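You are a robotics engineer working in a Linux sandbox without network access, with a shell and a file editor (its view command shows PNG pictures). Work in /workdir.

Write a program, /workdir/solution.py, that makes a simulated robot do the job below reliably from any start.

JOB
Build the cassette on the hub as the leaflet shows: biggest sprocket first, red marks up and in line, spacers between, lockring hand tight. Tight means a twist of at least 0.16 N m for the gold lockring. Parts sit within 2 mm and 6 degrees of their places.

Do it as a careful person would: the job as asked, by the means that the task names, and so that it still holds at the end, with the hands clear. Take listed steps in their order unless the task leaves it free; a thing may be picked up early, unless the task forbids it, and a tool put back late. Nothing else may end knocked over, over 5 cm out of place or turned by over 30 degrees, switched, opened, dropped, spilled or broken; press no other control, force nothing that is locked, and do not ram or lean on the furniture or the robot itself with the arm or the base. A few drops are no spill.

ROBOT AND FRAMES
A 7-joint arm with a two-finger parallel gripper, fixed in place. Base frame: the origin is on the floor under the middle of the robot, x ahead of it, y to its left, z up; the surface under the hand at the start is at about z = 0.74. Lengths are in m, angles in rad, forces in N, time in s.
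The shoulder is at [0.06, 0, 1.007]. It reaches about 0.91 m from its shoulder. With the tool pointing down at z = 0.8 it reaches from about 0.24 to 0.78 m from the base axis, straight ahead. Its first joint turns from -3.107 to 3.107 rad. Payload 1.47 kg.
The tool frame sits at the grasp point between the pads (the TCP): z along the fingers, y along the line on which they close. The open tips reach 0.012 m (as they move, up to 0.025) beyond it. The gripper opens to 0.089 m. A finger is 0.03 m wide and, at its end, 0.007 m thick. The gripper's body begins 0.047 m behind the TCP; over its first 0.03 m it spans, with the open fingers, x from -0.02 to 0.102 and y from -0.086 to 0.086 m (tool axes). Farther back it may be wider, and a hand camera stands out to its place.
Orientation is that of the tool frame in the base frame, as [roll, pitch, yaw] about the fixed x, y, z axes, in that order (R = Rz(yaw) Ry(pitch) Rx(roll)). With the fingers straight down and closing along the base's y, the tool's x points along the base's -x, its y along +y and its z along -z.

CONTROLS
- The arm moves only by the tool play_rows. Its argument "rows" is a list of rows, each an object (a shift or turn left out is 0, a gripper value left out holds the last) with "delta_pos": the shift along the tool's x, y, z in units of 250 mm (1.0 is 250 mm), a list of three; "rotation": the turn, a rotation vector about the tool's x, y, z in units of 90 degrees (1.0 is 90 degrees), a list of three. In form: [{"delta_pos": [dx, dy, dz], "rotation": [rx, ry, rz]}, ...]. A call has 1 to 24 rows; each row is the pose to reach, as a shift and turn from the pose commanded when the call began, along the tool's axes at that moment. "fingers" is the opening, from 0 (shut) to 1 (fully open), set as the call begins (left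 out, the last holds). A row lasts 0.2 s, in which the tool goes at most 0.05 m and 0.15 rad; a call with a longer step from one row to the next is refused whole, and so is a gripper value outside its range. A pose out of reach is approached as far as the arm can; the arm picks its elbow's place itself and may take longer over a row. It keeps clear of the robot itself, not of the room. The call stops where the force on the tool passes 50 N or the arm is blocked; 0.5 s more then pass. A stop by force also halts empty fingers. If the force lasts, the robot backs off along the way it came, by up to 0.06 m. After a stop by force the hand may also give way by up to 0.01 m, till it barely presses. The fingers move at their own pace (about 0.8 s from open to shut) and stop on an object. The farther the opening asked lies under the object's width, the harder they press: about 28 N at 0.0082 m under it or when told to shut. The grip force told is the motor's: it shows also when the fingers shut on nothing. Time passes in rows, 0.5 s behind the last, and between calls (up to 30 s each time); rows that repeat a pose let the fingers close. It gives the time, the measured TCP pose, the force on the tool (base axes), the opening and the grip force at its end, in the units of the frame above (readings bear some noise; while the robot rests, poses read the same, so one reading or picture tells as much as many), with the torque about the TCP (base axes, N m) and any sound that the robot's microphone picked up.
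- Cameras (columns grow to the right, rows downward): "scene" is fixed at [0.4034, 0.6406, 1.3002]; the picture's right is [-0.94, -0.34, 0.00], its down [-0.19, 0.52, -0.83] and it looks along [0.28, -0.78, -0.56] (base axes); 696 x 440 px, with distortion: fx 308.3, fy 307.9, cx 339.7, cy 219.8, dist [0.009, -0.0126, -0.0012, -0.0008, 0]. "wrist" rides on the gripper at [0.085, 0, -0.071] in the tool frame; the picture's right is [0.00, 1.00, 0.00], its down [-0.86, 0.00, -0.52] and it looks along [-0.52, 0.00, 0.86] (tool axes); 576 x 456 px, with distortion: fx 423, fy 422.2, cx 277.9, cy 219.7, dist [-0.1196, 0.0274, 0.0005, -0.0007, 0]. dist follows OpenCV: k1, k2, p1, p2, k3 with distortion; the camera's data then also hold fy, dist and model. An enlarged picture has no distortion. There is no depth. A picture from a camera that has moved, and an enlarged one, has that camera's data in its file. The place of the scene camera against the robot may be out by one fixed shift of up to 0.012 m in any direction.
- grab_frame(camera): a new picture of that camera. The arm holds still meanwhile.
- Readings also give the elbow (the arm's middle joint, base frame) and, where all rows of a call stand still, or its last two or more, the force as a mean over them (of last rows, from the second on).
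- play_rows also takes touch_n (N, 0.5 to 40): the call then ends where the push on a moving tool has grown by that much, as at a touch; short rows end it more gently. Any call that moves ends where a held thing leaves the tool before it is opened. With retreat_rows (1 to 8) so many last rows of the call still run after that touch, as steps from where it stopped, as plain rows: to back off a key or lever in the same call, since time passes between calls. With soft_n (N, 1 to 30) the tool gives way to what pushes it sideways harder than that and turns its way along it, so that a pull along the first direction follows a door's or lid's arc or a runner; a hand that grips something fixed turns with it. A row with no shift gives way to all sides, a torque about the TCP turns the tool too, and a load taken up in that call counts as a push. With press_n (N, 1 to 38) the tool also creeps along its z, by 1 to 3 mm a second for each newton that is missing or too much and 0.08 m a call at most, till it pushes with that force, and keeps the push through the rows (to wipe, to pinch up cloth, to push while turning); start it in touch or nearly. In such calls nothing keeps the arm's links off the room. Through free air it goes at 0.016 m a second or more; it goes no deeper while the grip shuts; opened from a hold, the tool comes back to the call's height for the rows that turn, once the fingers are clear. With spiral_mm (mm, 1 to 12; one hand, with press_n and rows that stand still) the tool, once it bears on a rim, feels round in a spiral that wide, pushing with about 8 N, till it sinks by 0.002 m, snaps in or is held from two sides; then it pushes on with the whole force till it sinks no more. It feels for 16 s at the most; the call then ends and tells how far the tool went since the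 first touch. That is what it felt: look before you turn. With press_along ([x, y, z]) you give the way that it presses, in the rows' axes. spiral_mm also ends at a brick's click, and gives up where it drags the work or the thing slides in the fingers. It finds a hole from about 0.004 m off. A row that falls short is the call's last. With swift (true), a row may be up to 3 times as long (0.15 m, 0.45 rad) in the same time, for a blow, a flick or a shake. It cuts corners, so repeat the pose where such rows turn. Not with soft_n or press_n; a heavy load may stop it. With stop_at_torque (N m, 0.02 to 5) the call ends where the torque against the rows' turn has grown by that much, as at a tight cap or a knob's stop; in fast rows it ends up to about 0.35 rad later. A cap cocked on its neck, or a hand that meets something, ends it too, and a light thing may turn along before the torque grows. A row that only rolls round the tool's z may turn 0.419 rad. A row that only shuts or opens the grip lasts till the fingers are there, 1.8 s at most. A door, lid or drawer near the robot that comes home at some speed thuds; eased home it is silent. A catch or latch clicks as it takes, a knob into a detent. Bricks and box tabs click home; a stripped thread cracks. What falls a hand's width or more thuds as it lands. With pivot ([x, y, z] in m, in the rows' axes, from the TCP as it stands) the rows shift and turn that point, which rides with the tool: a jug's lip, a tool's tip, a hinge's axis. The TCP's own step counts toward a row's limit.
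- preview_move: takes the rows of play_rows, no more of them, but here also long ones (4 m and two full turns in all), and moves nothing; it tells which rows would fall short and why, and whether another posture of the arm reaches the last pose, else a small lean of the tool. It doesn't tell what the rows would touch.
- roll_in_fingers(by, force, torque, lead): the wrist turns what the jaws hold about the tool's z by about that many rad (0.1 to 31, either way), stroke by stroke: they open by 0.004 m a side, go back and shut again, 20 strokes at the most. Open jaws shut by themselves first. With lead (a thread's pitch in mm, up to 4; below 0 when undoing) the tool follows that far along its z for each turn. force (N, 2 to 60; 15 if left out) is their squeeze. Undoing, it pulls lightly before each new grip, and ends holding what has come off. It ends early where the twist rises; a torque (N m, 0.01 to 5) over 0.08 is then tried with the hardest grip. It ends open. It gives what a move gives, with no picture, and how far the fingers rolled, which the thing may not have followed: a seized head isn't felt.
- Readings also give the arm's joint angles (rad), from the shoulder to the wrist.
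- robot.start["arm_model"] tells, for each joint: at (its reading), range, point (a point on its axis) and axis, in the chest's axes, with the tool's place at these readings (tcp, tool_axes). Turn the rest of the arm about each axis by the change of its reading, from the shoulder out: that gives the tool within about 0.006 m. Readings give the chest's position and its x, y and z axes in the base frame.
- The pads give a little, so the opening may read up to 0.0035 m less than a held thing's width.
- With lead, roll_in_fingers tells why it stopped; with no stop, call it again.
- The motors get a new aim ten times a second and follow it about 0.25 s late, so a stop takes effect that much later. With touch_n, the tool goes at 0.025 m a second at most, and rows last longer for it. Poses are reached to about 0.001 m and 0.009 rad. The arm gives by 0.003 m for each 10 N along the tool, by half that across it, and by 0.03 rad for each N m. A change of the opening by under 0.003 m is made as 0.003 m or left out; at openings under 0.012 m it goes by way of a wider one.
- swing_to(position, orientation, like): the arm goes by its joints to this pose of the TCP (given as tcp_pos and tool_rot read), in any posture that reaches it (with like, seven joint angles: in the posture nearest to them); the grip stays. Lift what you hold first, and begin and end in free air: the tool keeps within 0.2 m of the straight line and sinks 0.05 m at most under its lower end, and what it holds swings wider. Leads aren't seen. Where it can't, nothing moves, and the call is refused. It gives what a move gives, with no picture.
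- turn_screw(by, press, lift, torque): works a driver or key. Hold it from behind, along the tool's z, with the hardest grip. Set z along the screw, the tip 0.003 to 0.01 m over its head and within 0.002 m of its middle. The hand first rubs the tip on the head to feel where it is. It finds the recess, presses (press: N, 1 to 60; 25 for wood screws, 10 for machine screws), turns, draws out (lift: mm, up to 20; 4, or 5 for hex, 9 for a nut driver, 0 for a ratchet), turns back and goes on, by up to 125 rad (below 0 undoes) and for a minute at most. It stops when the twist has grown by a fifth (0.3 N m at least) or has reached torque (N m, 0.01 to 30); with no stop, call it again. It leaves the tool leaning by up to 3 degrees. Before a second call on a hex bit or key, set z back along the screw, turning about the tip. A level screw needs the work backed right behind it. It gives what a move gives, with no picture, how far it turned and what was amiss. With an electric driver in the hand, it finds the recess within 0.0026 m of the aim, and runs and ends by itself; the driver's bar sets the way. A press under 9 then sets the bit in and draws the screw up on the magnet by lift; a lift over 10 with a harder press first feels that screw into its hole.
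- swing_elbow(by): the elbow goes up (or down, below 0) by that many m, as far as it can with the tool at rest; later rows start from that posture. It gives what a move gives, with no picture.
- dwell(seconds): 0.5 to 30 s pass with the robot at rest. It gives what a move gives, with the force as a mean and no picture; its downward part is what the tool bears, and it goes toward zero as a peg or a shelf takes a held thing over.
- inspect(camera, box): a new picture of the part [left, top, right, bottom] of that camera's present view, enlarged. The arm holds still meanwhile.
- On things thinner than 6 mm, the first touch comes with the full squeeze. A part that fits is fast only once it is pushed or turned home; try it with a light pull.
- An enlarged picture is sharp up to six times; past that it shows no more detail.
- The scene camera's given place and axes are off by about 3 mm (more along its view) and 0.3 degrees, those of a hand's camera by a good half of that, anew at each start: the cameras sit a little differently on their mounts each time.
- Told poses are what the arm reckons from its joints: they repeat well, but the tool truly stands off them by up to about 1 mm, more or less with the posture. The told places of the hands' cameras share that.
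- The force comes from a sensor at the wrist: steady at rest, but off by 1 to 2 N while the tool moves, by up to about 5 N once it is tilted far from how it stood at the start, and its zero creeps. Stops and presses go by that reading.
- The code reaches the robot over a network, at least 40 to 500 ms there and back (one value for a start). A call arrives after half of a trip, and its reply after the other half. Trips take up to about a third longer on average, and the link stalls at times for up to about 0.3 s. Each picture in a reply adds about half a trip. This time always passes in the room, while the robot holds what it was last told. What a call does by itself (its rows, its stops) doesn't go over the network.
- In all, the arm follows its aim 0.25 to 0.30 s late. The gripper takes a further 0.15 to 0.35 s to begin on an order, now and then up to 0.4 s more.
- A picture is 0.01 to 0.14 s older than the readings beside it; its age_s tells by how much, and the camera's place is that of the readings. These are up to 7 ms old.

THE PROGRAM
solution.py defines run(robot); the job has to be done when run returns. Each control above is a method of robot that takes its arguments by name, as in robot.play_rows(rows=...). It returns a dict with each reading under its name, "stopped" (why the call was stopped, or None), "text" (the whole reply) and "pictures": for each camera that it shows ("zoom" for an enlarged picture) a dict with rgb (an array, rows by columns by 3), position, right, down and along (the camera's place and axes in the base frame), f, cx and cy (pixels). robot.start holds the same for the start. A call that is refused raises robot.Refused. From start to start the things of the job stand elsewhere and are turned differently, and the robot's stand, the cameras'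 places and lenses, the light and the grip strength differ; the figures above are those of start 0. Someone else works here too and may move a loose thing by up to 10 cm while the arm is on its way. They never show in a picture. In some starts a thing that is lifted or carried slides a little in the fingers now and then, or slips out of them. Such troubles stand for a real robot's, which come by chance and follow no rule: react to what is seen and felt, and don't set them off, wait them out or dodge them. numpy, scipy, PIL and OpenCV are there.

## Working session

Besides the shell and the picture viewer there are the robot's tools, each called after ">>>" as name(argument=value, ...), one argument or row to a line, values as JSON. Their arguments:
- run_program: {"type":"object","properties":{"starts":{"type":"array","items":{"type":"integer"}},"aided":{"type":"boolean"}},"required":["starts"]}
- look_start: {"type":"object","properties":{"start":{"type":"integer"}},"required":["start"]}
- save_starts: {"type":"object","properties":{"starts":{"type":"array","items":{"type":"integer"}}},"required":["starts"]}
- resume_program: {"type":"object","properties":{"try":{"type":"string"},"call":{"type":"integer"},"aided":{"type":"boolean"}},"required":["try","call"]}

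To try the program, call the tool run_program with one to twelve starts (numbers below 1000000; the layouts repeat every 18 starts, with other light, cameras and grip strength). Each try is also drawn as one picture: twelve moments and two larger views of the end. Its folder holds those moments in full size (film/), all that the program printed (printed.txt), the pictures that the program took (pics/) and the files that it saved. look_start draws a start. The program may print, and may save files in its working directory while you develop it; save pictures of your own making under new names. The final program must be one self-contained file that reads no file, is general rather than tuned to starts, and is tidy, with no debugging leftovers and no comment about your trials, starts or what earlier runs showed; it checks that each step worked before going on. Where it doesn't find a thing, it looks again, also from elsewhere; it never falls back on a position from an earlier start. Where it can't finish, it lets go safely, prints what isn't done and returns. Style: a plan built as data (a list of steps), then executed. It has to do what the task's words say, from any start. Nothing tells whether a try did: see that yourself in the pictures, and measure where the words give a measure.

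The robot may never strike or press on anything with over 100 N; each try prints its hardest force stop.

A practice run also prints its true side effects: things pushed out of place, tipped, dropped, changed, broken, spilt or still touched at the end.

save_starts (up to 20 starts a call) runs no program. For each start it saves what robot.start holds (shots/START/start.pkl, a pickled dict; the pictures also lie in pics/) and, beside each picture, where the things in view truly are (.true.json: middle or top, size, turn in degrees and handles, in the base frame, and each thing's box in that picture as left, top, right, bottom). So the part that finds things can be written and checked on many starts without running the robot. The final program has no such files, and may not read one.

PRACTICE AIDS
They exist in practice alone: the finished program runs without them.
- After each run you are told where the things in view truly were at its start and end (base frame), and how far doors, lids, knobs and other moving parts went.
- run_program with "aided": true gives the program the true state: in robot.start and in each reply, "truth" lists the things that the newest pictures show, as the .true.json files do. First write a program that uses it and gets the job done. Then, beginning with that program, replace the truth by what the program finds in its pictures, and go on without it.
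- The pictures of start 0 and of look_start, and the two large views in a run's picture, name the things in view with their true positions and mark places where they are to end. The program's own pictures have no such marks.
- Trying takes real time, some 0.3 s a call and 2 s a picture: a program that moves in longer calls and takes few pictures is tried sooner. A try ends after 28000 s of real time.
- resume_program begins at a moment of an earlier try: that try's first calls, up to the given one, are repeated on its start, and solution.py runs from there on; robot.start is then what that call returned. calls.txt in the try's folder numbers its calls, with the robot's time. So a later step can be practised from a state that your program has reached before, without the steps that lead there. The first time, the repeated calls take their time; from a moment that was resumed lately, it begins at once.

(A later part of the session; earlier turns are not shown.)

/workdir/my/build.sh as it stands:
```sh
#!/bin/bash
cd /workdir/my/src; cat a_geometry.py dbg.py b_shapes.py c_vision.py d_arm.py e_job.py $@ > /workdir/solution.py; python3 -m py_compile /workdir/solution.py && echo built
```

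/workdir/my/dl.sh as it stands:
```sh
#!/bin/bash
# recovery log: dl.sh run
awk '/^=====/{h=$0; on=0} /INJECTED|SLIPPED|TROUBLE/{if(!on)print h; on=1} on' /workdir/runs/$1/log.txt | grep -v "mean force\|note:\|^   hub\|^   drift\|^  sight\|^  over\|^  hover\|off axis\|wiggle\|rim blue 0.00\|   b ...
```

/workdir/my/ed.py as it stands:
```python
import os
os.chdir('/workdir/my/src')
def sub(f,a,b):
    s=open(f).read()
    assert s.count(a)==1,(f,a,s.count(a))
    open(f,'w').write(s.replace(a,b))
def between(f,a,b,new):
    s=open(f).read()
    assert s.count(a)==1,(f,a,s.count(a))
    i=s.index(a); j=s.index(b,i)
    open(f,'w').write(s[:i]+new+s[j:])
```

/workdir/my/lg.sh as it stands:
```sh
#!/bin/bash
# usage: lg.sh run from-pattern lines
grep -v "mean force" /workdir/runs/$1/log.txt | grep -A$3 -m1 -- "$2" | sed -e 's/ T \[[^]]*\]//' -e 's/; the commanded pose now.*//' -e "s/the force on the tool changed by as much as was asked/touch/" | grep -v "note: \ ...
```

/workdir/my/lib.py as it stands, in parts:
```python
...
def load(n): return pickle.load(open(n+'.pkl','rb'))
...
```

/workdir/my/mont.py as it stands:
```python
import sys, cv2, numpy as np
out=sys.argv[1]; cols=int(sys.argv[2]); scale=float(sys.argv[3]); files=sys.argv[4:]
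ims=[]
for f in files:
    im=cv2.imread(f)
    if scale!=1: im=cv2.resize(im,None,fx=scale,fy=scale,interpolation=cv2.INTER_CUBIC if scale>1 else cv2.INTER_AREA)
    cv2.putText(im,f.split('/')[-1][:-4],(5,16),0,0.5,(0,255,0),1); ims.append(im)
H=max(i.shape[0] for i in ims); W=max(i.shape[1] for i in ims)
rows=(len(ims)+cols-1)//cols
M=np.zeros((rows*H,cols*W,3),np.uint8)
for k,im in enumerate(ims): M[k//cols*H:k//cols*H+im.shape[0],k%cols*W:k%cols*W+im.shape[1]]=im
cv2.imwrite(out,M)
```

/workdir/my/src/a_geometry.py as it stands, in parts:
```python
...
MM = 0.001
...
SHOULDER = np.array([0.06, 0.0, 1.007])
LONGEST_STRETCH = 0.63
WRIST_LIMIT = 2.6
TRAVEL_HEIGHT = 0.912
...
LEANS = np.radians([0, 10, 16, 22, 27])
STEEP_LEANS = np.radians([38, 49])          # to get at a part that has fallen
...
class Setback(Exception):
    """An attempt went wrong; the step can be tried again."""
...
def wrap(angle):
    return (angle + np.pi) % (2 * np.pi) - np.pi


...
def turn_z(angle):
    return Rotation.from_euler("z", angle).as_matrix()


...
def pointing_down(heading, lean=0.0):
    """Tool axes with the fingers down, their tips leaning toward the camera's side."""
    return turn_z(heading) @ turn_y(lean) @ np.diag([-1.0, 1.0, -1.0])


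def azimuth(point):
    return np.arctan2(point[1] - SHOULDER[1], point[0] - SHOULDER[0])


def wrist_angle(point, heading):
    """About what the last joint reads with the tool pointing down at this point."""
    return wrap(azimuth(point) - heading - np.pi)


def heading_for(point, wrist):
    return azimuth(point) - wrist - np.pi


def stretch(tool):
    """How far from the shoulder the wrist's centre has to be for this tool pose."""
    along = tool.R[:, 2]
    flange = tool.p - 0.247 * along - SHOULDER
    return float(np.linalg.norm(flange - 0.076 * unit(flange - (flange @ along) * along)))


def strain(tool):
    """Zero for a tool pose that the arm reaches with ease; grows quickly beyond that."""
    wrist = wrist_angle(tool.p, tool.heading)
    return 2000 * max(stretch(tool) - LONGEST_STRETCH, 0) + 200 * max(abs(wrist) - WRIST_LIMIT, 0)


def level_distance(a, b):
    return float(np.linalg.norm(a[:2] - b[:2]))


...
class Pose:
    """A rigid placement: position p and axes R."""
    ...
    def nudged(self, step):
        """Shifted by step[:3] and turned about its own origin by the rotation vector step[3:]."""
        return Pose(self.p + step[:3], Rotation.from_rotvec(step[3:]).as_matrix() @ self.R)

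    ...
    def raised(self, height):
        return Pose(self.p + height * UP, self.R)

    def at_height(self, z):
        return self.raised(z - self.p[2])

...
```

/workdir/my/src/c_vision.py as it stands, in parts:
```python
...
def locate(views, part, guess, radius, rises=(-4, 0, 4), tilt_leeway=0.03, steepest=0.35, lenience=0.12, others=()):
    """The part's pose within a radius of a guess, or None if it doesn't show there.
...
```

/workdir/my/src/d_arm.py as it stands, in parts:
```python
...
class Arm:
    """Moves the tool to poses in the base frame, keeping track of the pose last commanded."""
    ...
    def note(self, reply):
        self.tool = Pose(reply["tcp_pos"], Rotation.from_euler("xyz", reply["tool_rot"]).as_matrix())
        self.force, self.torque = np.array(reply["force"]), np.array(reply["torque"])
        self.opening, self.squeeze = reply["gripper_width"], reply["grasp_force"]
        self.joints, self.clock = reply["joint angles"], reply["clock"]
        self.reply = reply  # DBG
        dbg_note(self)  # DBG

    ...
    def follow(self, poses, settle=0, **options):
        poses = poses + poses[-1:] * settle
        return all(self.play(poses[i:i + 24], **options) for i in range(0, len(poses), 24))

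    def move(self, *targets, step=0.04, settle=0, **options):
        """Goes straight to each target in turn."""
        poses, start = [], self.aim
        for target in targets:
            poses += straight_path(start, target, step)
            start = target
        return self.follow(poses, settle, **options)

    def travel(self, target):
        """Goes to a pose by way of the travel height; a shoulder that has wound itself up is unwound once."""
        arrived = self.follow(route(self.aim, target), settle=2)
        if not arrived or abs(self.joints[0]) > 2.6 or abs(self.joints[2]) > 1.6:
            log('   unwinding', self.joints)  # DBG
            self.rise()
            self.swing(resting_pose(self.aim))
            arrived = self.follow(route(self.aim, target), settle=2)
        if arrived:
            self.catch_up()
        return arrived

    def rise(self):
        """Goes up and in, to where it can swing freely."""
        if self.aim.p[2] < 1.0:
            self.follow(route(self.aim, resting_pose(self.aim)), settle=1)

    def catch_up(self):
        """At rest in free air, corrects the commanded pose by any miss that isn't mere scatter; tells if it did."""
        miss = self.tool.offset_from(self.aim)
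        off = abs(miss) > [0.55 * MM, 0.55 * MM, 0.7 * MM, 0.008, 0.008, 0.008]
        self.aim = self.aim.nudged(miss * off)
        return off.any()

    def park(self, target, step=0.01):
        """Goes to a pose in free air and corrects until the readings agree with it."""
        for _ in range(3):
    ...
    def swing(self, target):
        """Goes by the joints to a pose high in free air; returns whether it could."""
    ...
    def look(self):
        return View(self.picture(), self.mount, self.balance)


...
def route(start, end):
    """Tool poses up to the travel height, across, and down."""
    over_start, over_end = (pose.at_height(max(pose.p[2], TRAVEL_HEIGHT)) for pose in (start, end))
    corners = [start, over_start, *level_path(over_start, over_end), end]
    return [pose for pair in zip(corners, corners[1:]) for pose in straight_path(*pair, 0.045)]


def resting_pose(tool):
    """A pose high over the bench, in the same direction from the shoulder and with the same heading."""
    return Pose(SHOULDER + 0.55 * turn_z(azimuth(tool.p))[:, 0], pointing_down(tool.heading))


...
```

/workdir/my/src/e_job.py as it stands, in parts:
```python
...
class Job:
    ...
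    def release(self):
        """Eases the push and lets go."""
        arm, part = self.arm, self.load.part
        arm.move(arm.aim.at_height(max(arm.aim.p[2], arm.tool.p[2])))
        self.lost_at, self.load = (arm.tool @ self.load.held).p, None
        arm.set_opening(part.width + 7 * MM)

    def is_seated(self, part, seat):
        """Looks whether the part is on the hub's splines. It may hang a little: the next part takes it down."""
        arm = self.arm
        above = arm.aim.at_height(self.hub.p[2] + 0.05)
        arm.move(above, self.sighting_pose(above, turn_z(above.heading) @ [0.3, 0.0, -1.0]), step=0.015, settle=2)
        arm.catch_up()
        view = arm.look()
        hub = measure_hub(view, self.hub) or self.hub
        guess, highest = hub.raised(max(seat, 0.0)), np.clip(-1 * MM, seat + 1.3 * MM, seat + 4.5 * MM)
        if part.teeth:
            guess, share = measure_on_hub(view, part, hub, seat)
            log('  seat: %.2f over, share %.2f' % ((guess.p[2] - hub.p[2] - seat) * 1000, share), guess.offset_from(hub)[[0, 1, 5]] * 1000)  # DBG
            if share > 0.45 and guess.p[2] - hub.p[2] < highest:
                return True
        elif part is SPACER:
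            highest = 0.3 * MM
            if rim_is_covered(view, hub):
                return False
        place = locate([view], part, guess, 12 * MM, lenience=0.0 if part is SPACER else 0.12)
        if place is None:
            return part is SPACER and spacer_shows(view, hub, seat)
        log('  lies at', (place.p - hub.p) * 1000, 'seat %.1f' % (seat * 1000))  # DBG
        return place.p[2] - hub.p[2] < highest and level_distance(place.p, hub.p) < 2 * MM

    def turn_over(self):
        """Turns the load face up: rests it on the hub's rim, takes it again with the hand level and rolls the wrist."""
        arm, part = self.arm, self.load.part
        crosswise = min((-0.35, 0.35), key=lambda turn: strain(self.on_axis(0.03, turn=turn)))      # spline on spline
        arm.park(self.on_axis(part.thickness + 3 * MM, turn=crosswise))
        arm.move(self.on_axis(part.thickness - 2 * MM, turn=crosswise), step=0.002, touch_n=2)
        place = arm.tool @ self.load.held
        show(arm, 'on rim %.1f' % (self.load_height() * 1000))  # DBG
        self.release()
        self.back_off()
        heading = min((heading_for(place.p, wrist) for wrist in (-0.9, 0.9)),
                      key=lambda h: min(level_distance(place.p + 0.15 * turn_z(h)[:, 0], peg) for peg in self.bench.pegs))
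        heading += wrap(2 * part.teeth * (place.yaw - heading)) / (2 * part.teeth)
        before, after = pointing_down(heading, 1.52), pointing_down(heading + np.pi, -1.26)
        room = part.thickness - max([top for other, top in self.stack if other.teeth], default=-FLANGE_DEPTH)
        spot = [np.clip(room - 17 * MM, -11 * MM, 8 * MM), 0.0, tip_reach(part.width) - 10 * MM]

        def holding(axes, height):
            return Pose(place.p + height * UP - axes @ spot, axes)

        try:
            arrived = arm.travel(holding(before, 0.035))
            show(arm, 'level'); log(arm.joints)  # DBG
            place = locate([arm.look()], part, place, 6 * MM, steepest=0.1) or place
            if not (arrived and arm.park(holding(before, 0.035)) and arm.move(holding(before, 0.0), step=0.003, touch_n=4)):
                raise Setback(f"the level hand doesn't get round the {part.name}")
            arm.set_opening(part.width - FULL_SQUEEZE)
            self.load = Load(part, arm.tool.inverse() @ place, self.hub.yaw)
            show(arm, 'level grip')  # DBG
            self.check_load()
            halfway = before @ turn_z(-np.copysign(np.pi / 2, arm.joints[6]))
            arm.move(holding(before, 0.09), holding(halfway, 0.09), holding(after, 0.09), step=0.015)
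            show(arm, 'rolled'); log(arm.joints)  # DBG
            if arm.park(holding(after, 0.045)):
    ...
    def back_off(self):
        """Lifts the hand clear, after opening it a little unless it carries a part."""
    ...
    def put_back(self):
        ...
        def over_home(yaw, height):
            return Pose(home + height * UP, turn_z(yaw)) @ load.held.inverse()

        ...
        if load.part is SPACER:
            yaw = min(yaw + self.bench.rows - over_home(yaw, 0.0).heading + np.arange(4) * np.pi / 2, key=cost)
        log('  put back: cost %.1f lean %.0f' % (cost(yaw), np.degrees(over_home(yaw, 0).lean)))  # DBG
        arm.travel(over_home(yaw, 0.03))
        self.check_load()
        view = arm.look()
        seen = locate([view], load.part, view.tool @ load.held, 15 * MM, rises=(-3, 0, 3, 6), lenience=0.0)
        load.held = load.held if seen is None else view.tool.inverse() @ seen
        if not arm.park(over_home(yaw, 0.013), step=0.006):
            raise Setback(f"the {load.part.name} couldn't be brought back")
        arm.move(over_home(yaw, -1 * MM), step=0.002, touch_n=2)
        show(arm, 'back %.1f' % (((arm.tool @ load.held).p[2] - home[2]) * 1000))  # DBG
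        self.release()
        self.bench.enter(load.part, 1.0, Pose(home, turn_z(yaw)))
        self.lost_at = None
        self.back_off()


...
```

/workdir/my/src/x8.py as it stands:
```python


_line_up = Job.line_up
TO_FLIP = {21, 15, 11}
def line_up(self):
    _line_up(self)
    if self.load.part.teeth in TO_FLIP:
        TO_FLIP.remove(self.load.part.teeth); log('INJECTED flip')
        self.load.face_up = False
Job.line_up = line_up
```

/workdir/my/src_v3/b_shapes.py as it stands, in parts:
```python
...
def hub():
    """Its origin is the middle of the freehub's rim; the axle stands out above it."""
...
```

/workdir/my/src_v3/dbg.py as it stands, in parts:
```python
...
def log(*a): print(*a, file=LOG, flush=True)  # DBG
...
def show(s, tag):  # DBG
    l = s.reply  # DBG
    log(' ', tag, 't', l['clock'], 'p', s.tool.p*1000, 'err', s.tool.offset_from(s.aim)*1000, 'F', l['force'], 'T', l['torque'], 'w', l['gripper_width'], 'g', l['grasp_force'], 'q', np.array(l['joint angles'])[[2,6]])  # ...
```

```bash
cd /workdir/my; ./dl.sh 043_start14 150 | grep -v "^ locate.*share 0.[0-4]" | head -84
```

```text
===== put on the 21T
INJECTED flip
 on rim 1.4 t 39.5 p [773.9 291.1 873.1] F [0.5, 0.3, 1.2] w 0.0867 g 28.3
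 level t 49.2 p [768.7 293.1 887.8] F [0.0, -0.3, -0.1] w 0.0888 g 0.1
[0.77, 1.018, -0.197, 1.278, -1.716, 1.098, 2.351]
 locate 21T [772.08 291.28 860.54] yaw -155.0 tilt [-0.45 0.27] share 0.94 True level 0.00
 level grip t 55.4 p [768.6 293.3 852.5] F [-0.6, 0.3, 0.1] w 0.0867 g 27.6
 rolled t 62.7 p [771.3 291.8 959. ] F [-0.5, -0.1, -0.6] w 0.0867 g 27.7
[0.702, 0.812, -0.159, 1.297, -1.435, 0.918, -1.134]
 lowered 5.4 t 68.2 p [771.8 291.3 873.7] F [0.7, -0.3, 1.5] w 0.0867 g 27.7
TROUBLE the 21T lay face down
 looking at [771.71 291.29 859.41] 85.9
 locate 21T [769.15 294.55 856.72] yaw 104.7 tilt [-28.92 18.66] share 0.89 False level 0.51
 grip: cost 28.5 wrists 55 -59 lean 38 gap 76.7 hublean 1 slant 0.2
 above t 97.3 p [771.7 293.4 899.6] F [-0.3, -0.2, -0.1] w 0.0888 g 0.1
 locate 21T [769.27 294.37 856.77] yaw 104.7 tilt [-28.93 18.68] share 0.87 False level 0.00
 grip: cost 28.5 wrists 55 -59 lean 38 gap 76.7 hublean 1 slant 0.2
 down -0.2 t 101.4 p [771.7 293.1 871.3] F [-0.4, 0.2, 0.0] w 0.0888 g 0.0
 grip t 102.9 p [771.3 293.1 871.8] F [-0.6, 0.1, 0.8] w 0.0867 g 28.1
 weight 1.00 of 0.88
 awkward? strain 163.1 lean 1 roll -0 overhang 3.4
 put back: cost 0.0 lean 1
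 locate 21T [365.7 375.62 807.64] yaw -165.3 tilt [ 0.05 -0.17] share 0.96 False level 0.00
 back -0.0 t 114.9 p [373.5 384.9 787.8] F [-0.2, 0.2, 0.2] w 0.0867 g 28.0
TROUBLE the 21T has to be gripped afresh
 grip: cost 4.6 wrists 62 3 lean 22 gap 19.7 hublean 22 slant 0.0
 above t 130.6 p [374.1 374.5 817.5] F [-0.1, 0.0, 0.1] w 0.0888 g 0.1
 locate 21T [366.39 376.22 777.55] yaw -165.2 tilt [-0.06 0.05] share 0.98 False level 0.00
 grip: cost 4.7 wrists 62 3 lean 22 gap 19.1 hublean 22 slant 0.0
 down 0.3 t 134.9 p [374.6 374.6 790.1] F [0.2, -0.1, -0.1] w 0.0888 g 0.0
 grip t 136.1 p [374.5 374.6 790.4] F [-0.2, -0.1, 0.9] w 0.0867 g 28.2
 weight 0.60 of 0.88
 awkward? strain 0.0 lean 22 roll -0 overhang 5.3
 SLIPPED t 139.6 p [412.4 362.6 912.7] F [-0.3, 0.5, 0.1] w 0.0747 g 0.0
TROUBLE it slipped out of the fingers
 looking at [366. 375.34 776.5 ] 147.5
 locate 21T [316.69 365.63 761.44] yaw 174.9 tilt [-26.28 -4.8 ] share 0.95 False level 0.51
 grip: cost 15.0 wrists 51 -32 lean 49 gap 32.1 hublean 21 slant 2.4
 above t 188.2 p [316.7 365.2 816.2] F [0.2, 0.1, -0.1] w 0.0888 g 0.1
 locate 21T [316.49 365.13 761.46] yaw 175.0 tilt [-26.37 -4.77] share 0.96 False level 0.00
 grip: cost 14.9 wrists 51 -32 lean 49 gap 31.9 hublean 21 slant 2.4
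 down 0.3 t 193.1 p [316.4 364.9 773.7] F [0.2, -0.1, -0.3] w 0.0888 g 0.1
 grip t 194.5 p [316.1 364.8 774. ] F [-0.2, -0.8, 0.7] w 0.0867 g 27.9
 weight 0.60 of 0.88
 awkward? strain 0.0 lean 21 roll 3 overhang 9.0
 locate 21T [725.39 233.01 887.62] yaw -135.1 tilt [-0.17 0.15] share 0.91 False level 0.00
 locate 21T [771.3 290.58 876.55] yaw -135.0 tilt [0.07 0.18] share 0.90 False level 0.00
 on rim 0.9 t 211.9 p [777. 295.1 871.7] F [0.4, -0.1, 0.2] w 0.0867 g 28.2
 level t 222.8 p [768.8 293.4 887.8] F [0.0, -0.3, -0.1] w 0.0888 g 0.0
[1.129, 1.197, -0.848, 1.297, -1.204, 0.737, 2.314]
 locate 21T [772.8 291.21 860.62] yaw -154.9 tilt [0.56 1.56] share 0.98 False level 0.00
 level grip t 229.1 p [769.1 293.4 852.7] F [-0.3, 0.5, -0.3] w 0.0867 g 27.9
 SLIPPED t 230.9 p [769.3 293.4 941.1] F [-0.1, -0.1, -0.3] w 0.0747 g 0.1
TROUBLE it slipped out of the fingers
 looking at [771.83 290.99 859.53] 243.2
 locate 21T [705.02 285.13 753.94] yaw -81.1 tilt [-12.41 -12.5 ] share 0.87 False level 0.17
 grip: cost 29.8 wrists -15 34 lean 49 gap 3.0 hublean 31 slant 1.5
 above t 261.1 p [705.6 285.3 816.5] F [-0.1, -0.2, 0.0] w 0.0888 g 0.0
 locate 21T [705.1 284.88 755.1 ] yaw -81.2 tilt [-12.6 -12.85] share 0.92 False level 0.00
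 grip: cost 26.7 wrists -15 34 lean 49 gap 4.0 hublean 31 slant 1.6
 down 1.8 t 267.1 p [705.7 285.3 769.1] F [0.4, 0.0, 0.2] w 0.0888 g 0.1
 grip t 268.4 p [705.5 285.3 769.8] F [-0.1, -0.5, 2.2] w 0.0867 g 18.5
 weight 0.70 of 0.88
 awkward? strain 0.0 lean 31 roll 2 overhang 6.9
 SLIPPED t 274.9 p [689.2 297.6 912.6] F [0.1, -0.4, 0.0] w 0.0828 g 0.1
TROUBLE it slipped out of the fingers
 looking at [664.99 231.28 771. ] 282.8
 locate 21T [678.53 304.09 750.16] yaw 155.3 tilt [-0.24 -0.82] share 0.93 True level 0.00
 grip: cost 24.0 wrists 85 11 lean 38 gap 4.2 hublean 39 slant 0.5
 above t 295.1 p [678.2 304.7 818.5] F [-0.1, 0.0, 0.0] w 0.0888 g 0.1
 locate 21T [678.19 303.7 751.42] yaw 155.3 tilt [-0.01 0.15] share 0.94 True level 0.00
 grip: cost 21.1 wrists 85 11 lean 38 gap 4.7 hublean 38 slant 0.1
 down 3.2 t 301.2 p [677.5 304.8 768.8] F [-0.1, 0.0, 0.6] w 0.0888 g 0.1
 grip t 302.6 p [677. 304.8 769.7] F [-0.6, 0.2, 2.3] w 0.0861 g 17.6
 weight 0.60 of 0.88
 awkward? strain 0.0 lean 38 roll 0 overhang 1.5
 put back: cost 0.0 lean 38
 locate 21T [366.83 376.36 807.14] yaw -95.0 tilt [-0.21 -0.02] share 0.80 True level 0.00
 back -0.1 t 314.1 p [365.8 374.8 796.2] F [0.1, -0.2, 0.4] w 0.0861 g 17.8
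TROUBLE the 21T has to be gripped afresh
 grip: cost 4.5 wrists -26 -14 lean 22 gap 27.7 hublean 22 slant 0.0
 above t 328.2 p [368.1 384.3 817.6] F [-0.2, 0.0, 0.3] w 0.0888 g 0.1
 locate 21T [366.82 376.23 777.5 ] yaw -95.1 tilt [-0.03 -0.06] share 0.92 True level 0.00
 grip: cost 4.5 wrists -26 -14 lean 22 gap 27.7 hublean 22 slant 0.0
```

```bash
cd /workdir/my; ./lg.sh 043_start14 "put on spacer 1" 40 200 | sed 's/ F \[[^]]*\]//; s/  */ /g'; grep -c "leant" ../runs/*/log.txt | grep -v ":0"
```

```text
===== put on spacer 1
 grip: cost 4.3 wrists -31 2 lean 22 gap 9.2 hublean 22 slant 0.0
 above t 363.1 p [712.4 187.8 826. ] err [-0.38 -0.33 0.01 3.75 1.05 0.63] w 0.0528 g 0.0 q [-0.55 -1.16]
 locate spacer [709.31 186.69 771.01] yaw -0.0 tilt [0.09 0.2 ] share 0.72 True shift [-2.68 -0.59 0.01] level 0.00
 grip: cost 5.4 wrists -31 2 lean 22 gap 7.7 hublean 22 slant 0.0
 down 0.2 t 367.4 p [710.5 187.2 792.7] err [ 0.4 -0.34 0.22 2.49 -0.3 -0.12] w 0.0528 g 0.1 q [-0.5 -1.2]
 grip t 368.6 p [710.5 187.2 792.7] err [ 0.4 -0.34 0.22 2.49 -0.3 -0.12] w 0.0408 g 27.6 q [-0.5 -1.2]
 weight -0.10 of 0.00
 awkward? strain 0.0 lean 22 roll -0 overhang 6.4
 sight t 373.7 p [706.6 267.1 909.5] err [ 0. 0.28 -0.25 0.35 0.75 1.41] w 0.0408 g 27.3 q [-0.77 -0.35]
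 hub [772.17 290.95 859.27] yaw -134.8 tilt [0.01 0. ] share 0.61 moved [ 0.03 0.14 -0.43]
 locate spacer [705.81 267.26 889.2 ] yaw -26.9 tilt [-0.55 0.38] share 0.77 True shift [0.42 0.25 1.59] level 0.00
 over t 377.7 p [772.6 290.4 896.6] err [-0.55 -0.09 -0.11 -0.95 -2.57 1.03] w 0.0408 g 27.3 q [-0.68 -0.25]
 locate spacer [771.44 290.56 876.67] yaw -27.0 tilt [-0.14 0.04] share 0.80 True shift [-0.16 -0.05 -0.25] level 0.00
 drift [-0.01 -0.06 0. ] side [ 0.02 -0.05 -0. ] share 0.62
 not arrived [ 0.33 0.62 5.24 2.5 -7.79 2.03] None
 hover t 380.0 p [773.7 291.1 890.2] err [ 0.33 0.62 5.24 2.5 -7.79 2.03] w 0.0408 g 27.8 q [-0.68 -0.26]
 off axis [ 0.49 0.66 10.59]
TROUBLE the spacer couldn't be brought over the hub
 awkward? strain 0.0 lean 22 roll -1 overhang 7.9
 sight t 383.6 p [706.2 266.7 907.8] err [ 0. -0.15 -0.16 -3.37 -2.47 0.54] w 0.0408 g 26.9 q [-0.76 -0.34]
 hub [772.17 290.86 859.41] yaw -134.8 tilt [ 0. -0.] share 0.60 moved [ 0. -0.09 0.14]
 locate spacer [705.32 266.71 887.22] yaw -27.0 tilt [-0.83 0.03] share 0.78 True shift [-0.05 -0.01 0.03] level 0.00
 over t 388.1 p [773.8 290.2 896.8] err [ 0.1 -0.26 -0.25 0.12 -0.83 -0.28] w 0.0408 g 27.4 q [-0.7 -0.24]
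 locate spacer [772.05 290.56 876.79] yaw -27.0 tilt [-0.32 -0.19] share 0.78 True shift [-0.03 -0. 0.09] level 0.00
 drift [-0.04 0.26 -0. ] side [-0.09 0.24 0. ] share 0.61
 not arrived [ 0.96 0.14 5.45 1.82 -9.85 1.29] None
 hover t 390.6 p [774.7 291. 890.4] err [ 0.96 0.14 5.45 1.82 -9.85 1.29] w 0.0408 g 26.7 q [-0.69 -0.24]
 off axis [ 1.16 0.18 10.8 ]
TROUBLE the spacer couldn't be brought over the hub
 awkward? strain 0.0 lean 21 roll -1 overhang 7.9
 sight t 394.3 p [708.2 267.3 908.2] err [ 0.34 0.11 0.25 0.6 4.59 -0.3 ] w 0.0408 g 27.0 q [-0.78 -0.34]
 hub [772.25 290.78 859.47] yaw -135.0 tilt [0. 0.] share 0.58 moved [ 0.08 -0.08 0.06]
 locate spacer [707.04 267.2 888.06] yaw -27.1 tilt [ 0.03 -0.14] share 0.80 True shift [0.19 0.03 0.3 ] level 0.00
 over t 398.7 p [773.8 291.1 896.3] err [ 0.11 0.28 -0.41 2.61 0.78 -1. ] w 0.0408 g 27.0 q [-0.69 -0.23]
 locate spacer [771.89 290.99 876.52] yaw -27.1 tilt [-0.07 -0.29] share 0.78 True shift [-0.1 -0.03 -0.07] level 0.00
 drift [-0.19 0.06 -0. ] side [-0.04 0.11 0. ] share 0.62
 not arrived [ 0.32 0.74 5.43 2.47 -2.42 0.97] None
 hover t 400.9 p [774.2 291.5 890.2] err [ 0.32 0.74 5.43 2.47 -2.42 0.97] w 0.0408 g 27.1 q [-0.69 -0.23]
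 off axis [ 0.37 0.78 10.78]
TROUBLE the spacer couldn't be brought over the hub
../runs/043_start8/log.txt:11
```

```bash
cd /workdir/my; grep -A3 "hover" ../runs/043_start14/log.txt | grep hover | tail -12 | cut -c1-190 | head -4; ./lg.sh 043_start14 "t 328.2" 22 200 | sed 's/ err \[[^]]*\]//; s/  */ /g' | tail -12; cat at.py | head -30; python3 at.py /workdir/my/m.png 3 0.8 043_start14:355 043_start14:374 043_start14:378
```

```text
  hover t 36.8 p [773.9 291.1 876.1] err [ 0.02 -0.27 -0.41  0.16  4.02  2.24] F [-0.2, -0.1, -0.6] T [0.01, -0.02, 0.01] w 0.0867 g 28.2 q [0.52 0.49]
  hover t 209.2 p [774.6 295.4 875.5] err [-0.4  -0.47 -0.07 -3.41  0.03 -1.42] F [0.0, 0.0, -0.9] T [0.0, -0.03, 0.0] w 0.0867 g 28.2 q [ 0.64 -0.41]
  hover t 344.8 p [779.  296.3 876.8] err [ 0.03  0.33  0.08  2.55 -1.6  -0.25] F [0.2, -0.2, -0.5] T [0.01, 0.01, 0.02] w 0.0867 g 27.8 q [-0.64 -0.58]
  hover t 380.0 p [773.7 291.1 890.2] err [ 0.33  0.62  5.24  2.5  -7.79  2.03] F [-1.1, -0.9, 6.8] T [0.07, 0.07, 0.04] w 0.0408 g 27.8 q [-0.68 -0.26]
 over t 342.3 p [778.8 295.8 888.5] F [0.2, -0.1, -0.4] w 0.0867 g 28.4 q [-0.65 -0.56]
 locate 21-tooth sprocket [771.93 290.43 876.18] yaw -135.0 tilt [0.24 0.34] share 0.84 True shift [0.07 0.05 0.08] level 0.00
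 drift [ 0.33 0.3 -0.01] side [-0.03 0.04 -0. ] share 0.51
 hover t 344.8 p [779. 296.3 876.8] F [0.2, -0.2, -0.5] w 0.0867 g 27.8 q [-0.64 -0.58]
 off axis [0.05 0.36 4.86]
 insert -5.1 goal -33.4 seat -33.4 t 347.2 p [778.9 295.8 866.8] F [-0.2, -0.6, 0.6] w 0.0867 g 27.5 q [-0.63 -0.58]
 wiggle (5, 0.0004, 0.026)
 insert -31.3 goal -33.4 seat -33.4 t 350.6 p [778.9 295.9 840.6] F [0.1, -0.5, -0.5] w 0.0867 g 27.7 q [-0.6 -0.6]
 wiggle (5, 0.0004, 0.026)
 insert -34.3 goal -33.4 seat -33.4 t 354.0 p [779.4 296.2 837.6] F [-0.5, 0.1, 3.9] w 0.0867 g 28.3 q [-0.59 -0.6 ]
 hub [772.24 290.97 859.34] yaw -134.8 tilt [-0.01 -0. ] share 0.64 moved [ 0.1 0.15 -0.36]
 seat: -0.50 over, share 0.75 [ 0.11 -0.19 -2.61]
"""at.py out cols scale run:time ... -> montage of the wrist pictures taken first at/after these times"""
import glob,os,sys
def pic_at(run,t):
    calls=[l.split() for l in open(f'/workdir/runs/{run}/calls.txt')]
    grabs=[float(c[1]) for c in calls if len(c)>3 and c[3]=='grab_frame']
    pics=sorted(glob.glob(f'/workdir/runs/{run}/pics/*_wrist.png'))[1:]
    return next(p for p,g in zip(pics,grabs) if g>=t)
if __name__=='__main__':
    sel=[pic_at(a.split(':')[0],float(a.split(':')[1])) for a in sys.argv[4:]]
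    print([s.split('/')[-3]+'/'+s.split('/')[-1][:3] for s in sel])
    os.system('python3 /workdir/my/mont.py '+' '.join(sys.argv[1:4]+sel))
['043_start14/218', '043_start14/230', '043_start14/234']
```

View /workdir/my/m.png

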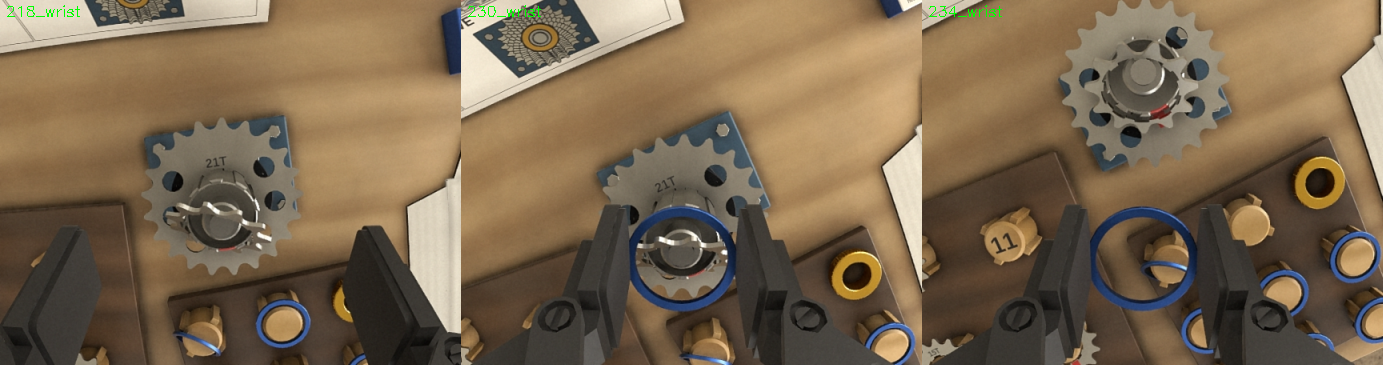

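```bash
cd /workdir/my; awk '$2>128 && $2<165' ../runs/043_start3/calls.txt | cut -c1-110; python3 - <<'E'
import pickle
s=pickle.load(open('/workdir/shots/0/start.pkl','rb'))
m=s['arm_model']
print(m if not isinstance(m,dict) else {k:(v if k!='joints' else [j['range'] for j in v]) for k,v in m.items()})
E
```

```text
72 130.4 s play_rows
73 131.2 s play_rows
74 132.5 s play_rows
75 133.3 s play_rows
76 134.1 s play_rows
77 137.9 s play_rows
78 138.8 s play_rows
79 139.6 s play_rows
80 140.6 s play_rows
81 141.4 s play_rows
82 147.1 s play_rows
83 148.2 s play_rows
84 148.3 s grab_frame
85 150.9 s play_rows
86 152.4 s play_rows
87 153.7 s play_rows
88 155.6 s play_rows
89 159.6 s play_rows
90 161.4 s play_rows
91 162.6 s play_rows
92 162.7 s grab_frame
93 163.7 s play_rows
94 164.7 s play_rows
{'at': [-1.77029, -1.13481, 0.69604, 2.0347, 0.70441, 2.01673, 2.0628], 'range': [[-3.05433, 3.05433], [-2.02458, 2.05949], [-3.05433, 3.05433], [-0.05236, 3.15905], [-3.05433, 3.05433], [-1.65806, 3.10669], [-3.05433, 3.05433]], 'point': [[0.06, 0.0, 0.0], [0.06, 0.0, 0.0], [0.1126, 0.2603, 0.1237], [0.1423, 0.237, 0.1602], [0.3196, 0.0108, 0.362], [0.3196, 0.0108, 0.362], [0.3558, -0.0562, 0.2652]], 'axis': [[0.0, 0.0, 1.0], [0.9802, -0.1982, 0.0], [0.1797, 0.8885, 0.4222], [0.8058, 0.1133, -0.5812], [0.4242, -0.7952, 0.4332], [0.8816, 0.472, 0.0031], [0.0038, -0.0004, -1.0]], 'slides': [False, False, False, False, False, False, False], 'tcp': [0.3564, -0.0563, 0.1154], 'tool_axes': [[-1.0, 0.0003, -0.0038], [0.0003, 1.0, -0.0004], [0.0038, -0.0004, -1.0]]}
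```

```bash
cd /workdir/my; cat > src/x9.py <<'E'

def run(robot):
    arm = Arm(robot)
    def sw(tag, target, like=None):
        like = like or [azimuth(target.p), 0.1, 0.0, 1.8, 0.0, 1.2, wrist_angle(target.p, target.heading)]
        try:
            arm.note(robot.swing_to(position=target.p.tolist(), like=[float(q) for q in like], orientation=Rotation.from_matrix(target.R).as_euler("xyz").tolist()))
            arm.aim = arm.tool
            print(tag, 'ok', arm.joints); return True
        except robot.Refused as e:
            print(tag, 'refused', str(e)[:300]); return False
    print(arm.joints, arm.tool.p)
    arm.rise(); print('rise', arm.joints, arm.tool.p)
    az = azimuth(arm.aim.p)
    for r in (0.55, 0.45):
        for z in (1.007, 1.1):
            for lean in (0, 0.5, 0.9):
                p = Pose(SHOULDER + r * turn_z(az)[:, 0]).at_height(z).p
                if sw(f'r{r} z{z} lean{lean}', Pose(p, pointing_down(heading_for(p, 0.0), lean))):
                    if sw('rest', resting_pose(arm.aim)) and arm.joints[5] > 0:
                        return
E
./build.sh x9.py
```

```text
built
```

>>> resume_program(
  try="043_start3",
  call=89,
)

```text
start 3: the program ran to its end; ended at 162 s after 13 calls; force stops 0; side effects: cs cog is still touched; picture: runs/044_start3/film.png
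truly, at the start (base frame, m): twenty-one tooth sprocket middle [0.366, 0.298, 0.777], turned -61.0 degrees; blue spacer middle [0.595, 0.083, 0.771], turned -44.0 degrees; nineteen tooth sprocket middle [0.444, 0.215, 0.777], turned -59.0 degrees; blue spacer middle [0.642, 0.039, 0.771], turned -44.0 degrees; seventeen tooth sprocket middle [0.515, 0.142, 0.777], turned -23.0 degrees; blue spacer middle [0.688, -0.006, 0.771], turned -44.0 degrees; sixteen tooth sprocket middle [0.444, 0.379, 0.777], turned -73.0 degrees; blue spacer middle [0.64, 0.129, 0.771], turned -44.0 degrees; fifteen tooth sprocket middle [0.508, 0.302, 0.777], turned -38.0 degrees; blue spacer middle [0.686, 0.085, 0.771], turned -44.0 degrees; fourteen tooth sprocket middle [0.576, 0.226, 0.777], turned -29.0 degrees; blue spacer middle [0.732, 0.041, 0.771], turned -44.0 degrees; thirteen tooth sprocket middle [0.515, 0.44, 0.777], turned -66.0 degrees; blue spacer middle [0.684, 0.175, 0.771], turned -44.0 degrees; twelve tooth sprocket middle [0.578, 0.367, 0.777], turned -76.0 degrees; blue spacer middle [0.73, 0.131, 0.771], turned -44.0 degrees
truly, at the end (base frame, m): twenty-one tooth sprocket middle [0.621, 0.212, 0.916], turned 121.0 degrees; blue spacer middle [0.595, 0.083, 0.771], turned -44.0 degrees; nineteen tooth sprocket middle [0.444, 0.215, 0.777], turned -59.0 degrees; blue spacer middle [0.642, 0.039, 0.771], turned -44.0 degrees; seventeen tooth sprocket middle [0.515, 0.142, 0.777], turned -23.0 degrees; blue spacer middle [0.688, -0.006, 0.771], turned -44.0 degrees; sixteen tooth sprocket middle [0.444, 0.379, 0.777], turned -73.0 degrees; blue spacer middle [0.64, 0.129, 0.771], turned -44.0 degrees; fifteen tooth sprocket middle [0.508, 0.302, 0.777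], turned -38.0 degrees; blue spacer middle [0.686, 0.085, 0.771], turned -44.0 degrees; fourteen tooth sprocket middle [0.576, 0.226, 0.777], turned -29.0 degrees; blue spacer middle [0.732, 0.041, 0.771], turned -44.0 degrees; thirteen tooth sprocket middle [0.515, 0.44, 0.777], turned -66.0 degrees; blue spacer middle [0.684, 0.175, 0.771], turned -44.0 degrees; twelve tooth sprocket middle [0.578, 0.367, 0.777], turned -76.0 degrees; blue spacer middle [0.73, 0.131, 0.771], turned -44.0 degrees
[0.325, 1.155, 0.435, 0.405, 2.642, -1.354, -2.733] [0.64 0.22 0.91]
rise [0.314, 1.129, 0.478, 0.414, 2.615, -1.421, -2.73] [0.63 0.21 0.93]
r0.55 z1.007 lean0 refused it found no way there; nothing moved
r0.55 z1.007 lean0.5 refused it found no way there; nothing moved
r0.55 z1.007 lean0.9 refused it found no way there; nothing moved
r0.55 z1.1 lean0 refused it found no way there; nothing moved
r0.55 z1.1 lean0.5 refused it found no way there; nothing moved
r0.55 z1.1 lean0.9 refused it found no way there; nothing moved
r0.45 z1.007 lean0 refused it found no way there; nothing moved
r0.45 z1.007 lean0.5 refused it found no way there; nothing moved
r0.45 z1.007 lean0.9 refused it found no way there; nothing moved
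r0.45 z1.1 lean0 refused it found no way there; nothing moved
r0.45 z1.1 lean0.5 refused it found no way there; nothing moved
r0.45 z1.1 lean0.9 refused it found no way there; nothing moved
```

```bash
cd /workdir/my; python3 - <<'E'
from ed import *
between('x9.py', "    arm.rise();", "                        return", '''    az = azimuth(arm.aim.p)
    p = Pose(SHOULDER + 0.38 * turn_z(az)[:, 0]).at_height(0.96).p
    print(arm.move(Pose(p, pointing_down(arm.aim.heading)), settle=1), arm.joints, arm.tool.p)
    for r in (0.55, 0.38):
        for z in (1.007, 0.96):
            for lean in (0, 0.5):
                p = Pose(SHOULDER + r * turn_z(az)[:, 0]).at_height(z).p
                if sw(f'r{r} z{z} lean{lean}', Pose(p, pointing_down(arm.aim.heading, lean))):
                    if sw('rest', resting_pose(arm.aim)) and arm.joints[5] > 0:
''')
E
./build.sh x9.py
```

```text
built
```

>>> resume_program(
  try="043_start3",
  call=89,
)

```text
start 3: the program ran to its end; ended at 162 s after 9 calls; force stops 0; side effects: cs cog is still touched; picture: runs/045_start3/film.png
truly, at the start (base frame, m): twenty-one tooth sprocket middle [0.366, 0.298, 0.777], turned -61.0 degrees; blue spacer middle [0.595, 0.083, 0.771], turned -44.0 degrees; nineteen tooth sprocket middle [0.444, 0.215, 0.777], turned -59.0 degrees; blue spacer middle [0.642, 0.039, 0.771], turned -44.0 degrees; seventeen tooth sprocket middle [0.515, 0.142, 0.777], turned -23.0 degrees; blue spacer middle [0.688, -0.006, 0.771], turned -44.0 degrees; sixteen tooth sprocket middle [0.444, 0.379, 0.777], turned -73.0 degrees; blue spacer middle [0.64, 0.129, 0.771], turned -44.0 degrees; fifteen tooth sprocket middle [0.508, 0.302, 0.777], turned -38.0 degrees; blue spacer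 middle [0.686, 0.085, 0.771], turned -44.0 degrees; fourteen tooth sprocket middle [0.576, 0.226, 0.777], turned -29.0 degrees; blue spacer middle [0.732, 0.041, 0.771], turned -44.0 degrees; thirteen tooth sprocket middle [0.515, 0.44, 0.777], turned -66.0 degrees; blue spacer middle [0.684, 0.175, 0.771], turned -44.0 degrees; twelve tooth sprocket middle [0.578, 0.367, 0.777], turned -76.0 degrees; blue spacer middle [0.73, 0.131, 0.771], turned -44.0 degrees
truly, at the end (base frame, m): twenty-one tooth sprocket middle [0.406, 0.133, 0.95], turned 120.0 degrees; blue spacer middle [0.595, 0.083, 0.771], turned -44.0 degrees; nineteen tooth sprocket middle [0.444, 0.215, 0.777], turned -59.0 degrees; blue spacer middle [0.642, 0.039, 0.771], turned -44.0 degrees; seventeen tooth sprocket middle [0.515, 0.142, 0.777], turned -23.0 degrees; blue spacer middle [0.688, -0.006, 0.771], turned -44.0 degrees; sixteen tooth sprocket middle [0.444, 0.379, 0.777], turned -73.0 degrees; blue spacer middle [0.64, 0.129, 0.771], turned -44.0 degrees; fifteen tooth sprocket middle [0.508, 0.302, 0.777], turned -38.0 degrees; blue spacer middle [0.686, 0.085, 0.771], turned -44.0 degrees; fourteen tooth sprocket middle [0.576, 0.226, 0.777], turned -29.0 degrees; blue spacer middle [0.732, 0.041, 0.771], turned -44.0 degrees; thirteen tooth sprocket middle [0.515, 0.44, 0.777], turned -66.0 degrees; blue spacer middle [0.684, 0.175, 0.771], turned -44.0 degrees; twelve tooth sprocket middle [0.578, 0.367, 0.777], turned -76.0 degrees; blue spacer middle [0.73, 0.131, 0.771], turned -44.0 degrees
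[0.325, 1.155, 0.435, 0.405, 2.642, -1.354, -2.733] [0.64 0.22 0.91]
True [-0.433, 0.326, 0.995, 1.815, 2.834, -1.161, -2.567] [0.42 0.13 0.96]
r0.55 z1.007 lean0 refused it found no way there; nothing moved
r0.55 z1.007 lean0.5 refused it found no way there; nothing moved
r0.55 z0.96 lean0 refused it found no way there; nothing moved
r0.55 z0.96 lean0.5 refused it found no way there; nothing moved
r0.38 z1.007 lean0 refused it found no way there; nothing moved
r0.38 z1.007 lean0.5 refused it found no way there; nothing moved
r0.38 z0.96 lean0 refused it found no way there; nothing moved
r0.38 z0.96 lean0.5 refused it found no way there; nothing moved
```

```bash
cd /workdir/my; python3 - <<'E'
from ed import *
s=open('x9.py').read()
s=s[:s.index("    az = azimuth")]+'''    rest = resting_pose(arm.aim)
    for lean in (0.5, 0.8, 1.1, 1.4):
        out = rest.nudged(np.r_[0, 0, 0, -lean * turn_z(azimuth(rest.p))[:, 1]])
        print(lean, arm.move(out, settle=1), arm.joints, arm.tool.p)
        if sw('rest', rest): return
        if sw('same', out) and sw('rest', rest): return
'''
open('x9.py','w').write(s)
E
./build.sh x9.py
```

```text
built
```

>>> resume_program(
  try="043_start3",
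  call=89,
)

```text
start 3: the program ran to its end; ended at 171 s after 11 calls; force stops 0; side effects: cs cog is still touched; picture: runs/046_start3/film.png
truly, at the start (base frame, m): twenty-one tooth sprocket middle [0.366, 0.298, 0.777], turned -61.0 degrees; blue spacer middle [0.595, 0.083, 0.771], turned -44.0 degrees; nineteen tooth sprocket middle [0.444, 0.215, 0.777], turned -59.0 degrees; blue spacer middle [0.642, 0.039, 0.771], turned -44.0 degrees; seventeen tooth sprocket middle [0.515, 0.142, 0.777], turned -23.0 degrees; blue spacer middle [0.688, -0.006, 0.771], turned -44.0 degrees; sixteen tooth sprocket middle [0.444, 0.379, 0.777], turned -73.0 degrees; blue spacer middle [0.64, 0.129, 0.771], turned -44.0 degrees; fifteen tooth sprocket middle [0.508, 0.302, 0.777], turned -38.0 degrees; blue spacer middle [0.686, 0.085, 0.771], turned -44.0 degrees; fourteen tooth sprocket middle [0.576, 0.226, 0.777], turned -29.0 degrees; blue spacer middle [0.732, 0.041, 0.771], turned -44.0 degrees; thirteen tooth sprocket middle [0.515, 0.44, 0.777], turned -66.0 degrees; blue spacer middle [0.684, 0.175, 0.771], turned -44.0 degrees; twelve tooth sprocket middle [0.578, 0.367, 0.777], turned -76.0 degrees; blue spacer middle [0.73, 0.131, 0.771], turned -44.0 degrees
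truly, at the end (base frame, m): twenty-one tooth sprocket middle [0.566, 0.192, 0.997], turned 120.0 degrees; blue spacer middle [0.595, 0.083, 0.771], turned -44.0 degrees; nineteen tooth sprocket middle [0.444, 0.215, 0.777], turned -59.0 degrees; blue spacer middle [0.642, 0.039, 0.771], turned -44.0 degrees; seventeen tooth sprocket middle [0.515, 0.142, 0.777], turned -23.0 degrees; blue spacer middle [0.688, -0.006, 0.771], turned -44.0 degrees; sixteen tooth sprocket middle [0.444, 0.379, 0.777], turned -73.0 degrees; blue spacer middle [0.64, 0.129, 0.771], turned -44.0 degrees; fifteen tooth sprocket middle [0.508, 0.302, 0.777], turned -38.0 degrees; blue spacer middle [0.686, 0.085, 0.771], turned -44.0 degrees; fourteen tooth sprocket middle [0.576, 0.226, 0.777], turned -29.0 degrees; blue spacer middle [0.732, 0.041, 0.771], turned -44.0 degrees; thirteen tooth sprocket middle [0.515, 0.44, 0.777], turned -66.0 degrees; blue spacer middle [0.684, 0.175, 0.771], turned -44.0 degrees; twelve tooth sprocket middle [0.578, 0.367, 0.777], turned -76.0 degrees; blue spacer middle [0.73, 0.131, 0.771], turned -44.0 degrees
[0.325, 1.155, 0.435, 0.405, 2.642, -1.354, -2.733] [0.64 0.22 0.91]
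0.5 True [-0.148, 0.403, 0.742, 1.499, 2.7, -0.866, -2.541] [0.57 0.19 1.01]
rest refused it found no way there; nothing moved
same refused it found no way there; nothing moved
0.8 True [-0.291, 0.12, 0.763, 1.887, 2.772, -0.389, -2.524] [0.57 0.19 1.01]
rest refused it found no way there; nothing moved
same refused it found no way there; nothing moved
1.1 True [-0.564, -0.117, 0.951, 2.204, 2.899, 0.094, -2.545] [0.57 0.19 1.01]
rest refused it found no way there; nothing moved
same refused it found no way there; nothing moved
1.4 True [-0.763, -0.267, 1.122, 2.449, 3.047, 0.595, -2.569] [0.58 0.19 1.01]
rest ok [0.363, 0.25, -0.005, 1.616, -0.002, 1.274, 0.265]
```

```bash
cd /workdir/my; python3 - <<'E'
from ed import *
sub('a_geometry.py', "LONGEST_STRETCH = 0.63\n", "SHORTEST_STRETCH, LONGEST_STRETCH = 0.14, 0.63\n")
sub('a_geometry.py', '''    wrist = wrist_angle(tool.p, tool.heading)
    return 2000 * max(stretch(tool) - LONGEST_STRETCH, 0) + 200 * max(abs(wrist) - WRIST_LIMIT, 0)
''', '''    wrist, span = wrist_angle(tool.p, tool.heading), stretch(tool)
    return 2000 * max(SHORTEST_STRETCH - span, span - LONGEST_STRETCH, 0) + 200 * max(abs(wrist) - WRIST_LIMIT, 0)
''')
between('d_arm.py', "    def travel(self, target):", "    def catch_up(self):", '''    def travel(self, target):
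        """Goes to a pose by way of the travel height; an arm that has wound itself up is unwound once."""
        arrived = self.follow(route(self.aim, target), settle=2)
        if not arrived or abs(self.joints[0]) > 2.6 or abs(self.joints[2]) > 1.6 or self.wrist_flipped():
            log('   unwinding', self.joints)  # DBG
            self.rise()
            self.swing(resting_pose(self.aim))
            arrived = self.follow(route(self.aim, target), settle=2)
        if arrived:
            self.catch_up()
        return arrived

    def wrist_flipped(self):
        return abs(self.joints[4]) > 1.6 and self.joints[5] < 0.0

    def rise(self):
        """Goes up and in, to where it can swing freely. A flipped wrist swings back only with the hand held outward."""
        rest = resting_pose(self.aim)
        if self.wrist_flipped():
            log('   unflipping', self.joints)  # DBG
            self.move(rest.nudged(np.r_[0.0, 0.0, 0.0, -1.4 * turn_z(azimuth(rest.p))[:, 1]]), settle=1)
            self.swing(rest)
        elif self.aim.p[2] < 1.0:
            self.follow(route(self.aim, rest), settle=1)

''')
sub('e_job.py', '''        return place.p[2] - hub.p[2] < highest and level_distance(place.p, hub.p) < 2 * MM
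''', '''        in_line = not part.teeth or abs(wrap(place.yaw - hub.yaw)) < np.radians(5)
        return in_line and place.p[2] - hub.p[2] < highest and level_distance(place.p, hub.p) < 2 * MM
''')
sub('e_job.py', '''            arrived = arm.travel(holding(before, 0.035))
            show(arm, 'level'); log(arm.joints)  # DBG
            place = locate([arm.look()], part, place, 6 * MM, steepest=0.1) or place
            if not (arrived and arm.park(holding(before, 0.035)) and arm.move(holding(before, 0.0), step=0.003, touch_n=4)):
''', '''            upright = min((holding(pointing_down(heading, lean), 0.09) for lean in (*LEANS, *STEEP_LEANS)), key=strain)
            if not (arm.travel(upright) and arm.move(holding(before, 0.09), settle=1) and arm.joints[5] > 0.5):
                raise Setback("the hand can't be held level")
            arm.move(holding(before, 0.035), step=0.01, settle=2)
            show(arm, 'level'); log(arm.joints)  # DBG
            place = locate([arm.look()], part, place, 6 * MM, steepest=0.1) or place
            if not (arm.park(holding(before, 0.035)) and arm.move(holding(before, 0.0), step=0.003, touch_n=4)):
''')
sub('e_job.py', '''        self.release()
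        self.back_off()
        heading = min(''', '''        self.release()
        self.back_off()
        arm.rise()
        arm.swing(resting_pose(arm.aim))
        heading = min(''')
sub('e_job.py', '''        if not arm.park(over_home(yaw, 0.013), step=0.006):
            raise''', '''        if not arm.park(over_home(yaw, 0.013), step=0.006):
            self.home = self.hub.raised(load.part.thickness)
            raise''')
E
./build.sh x8.py; grep -n "unwinding" ../runs/03[0-8]*/log.txt | wc -l
```

```text
built
15
```

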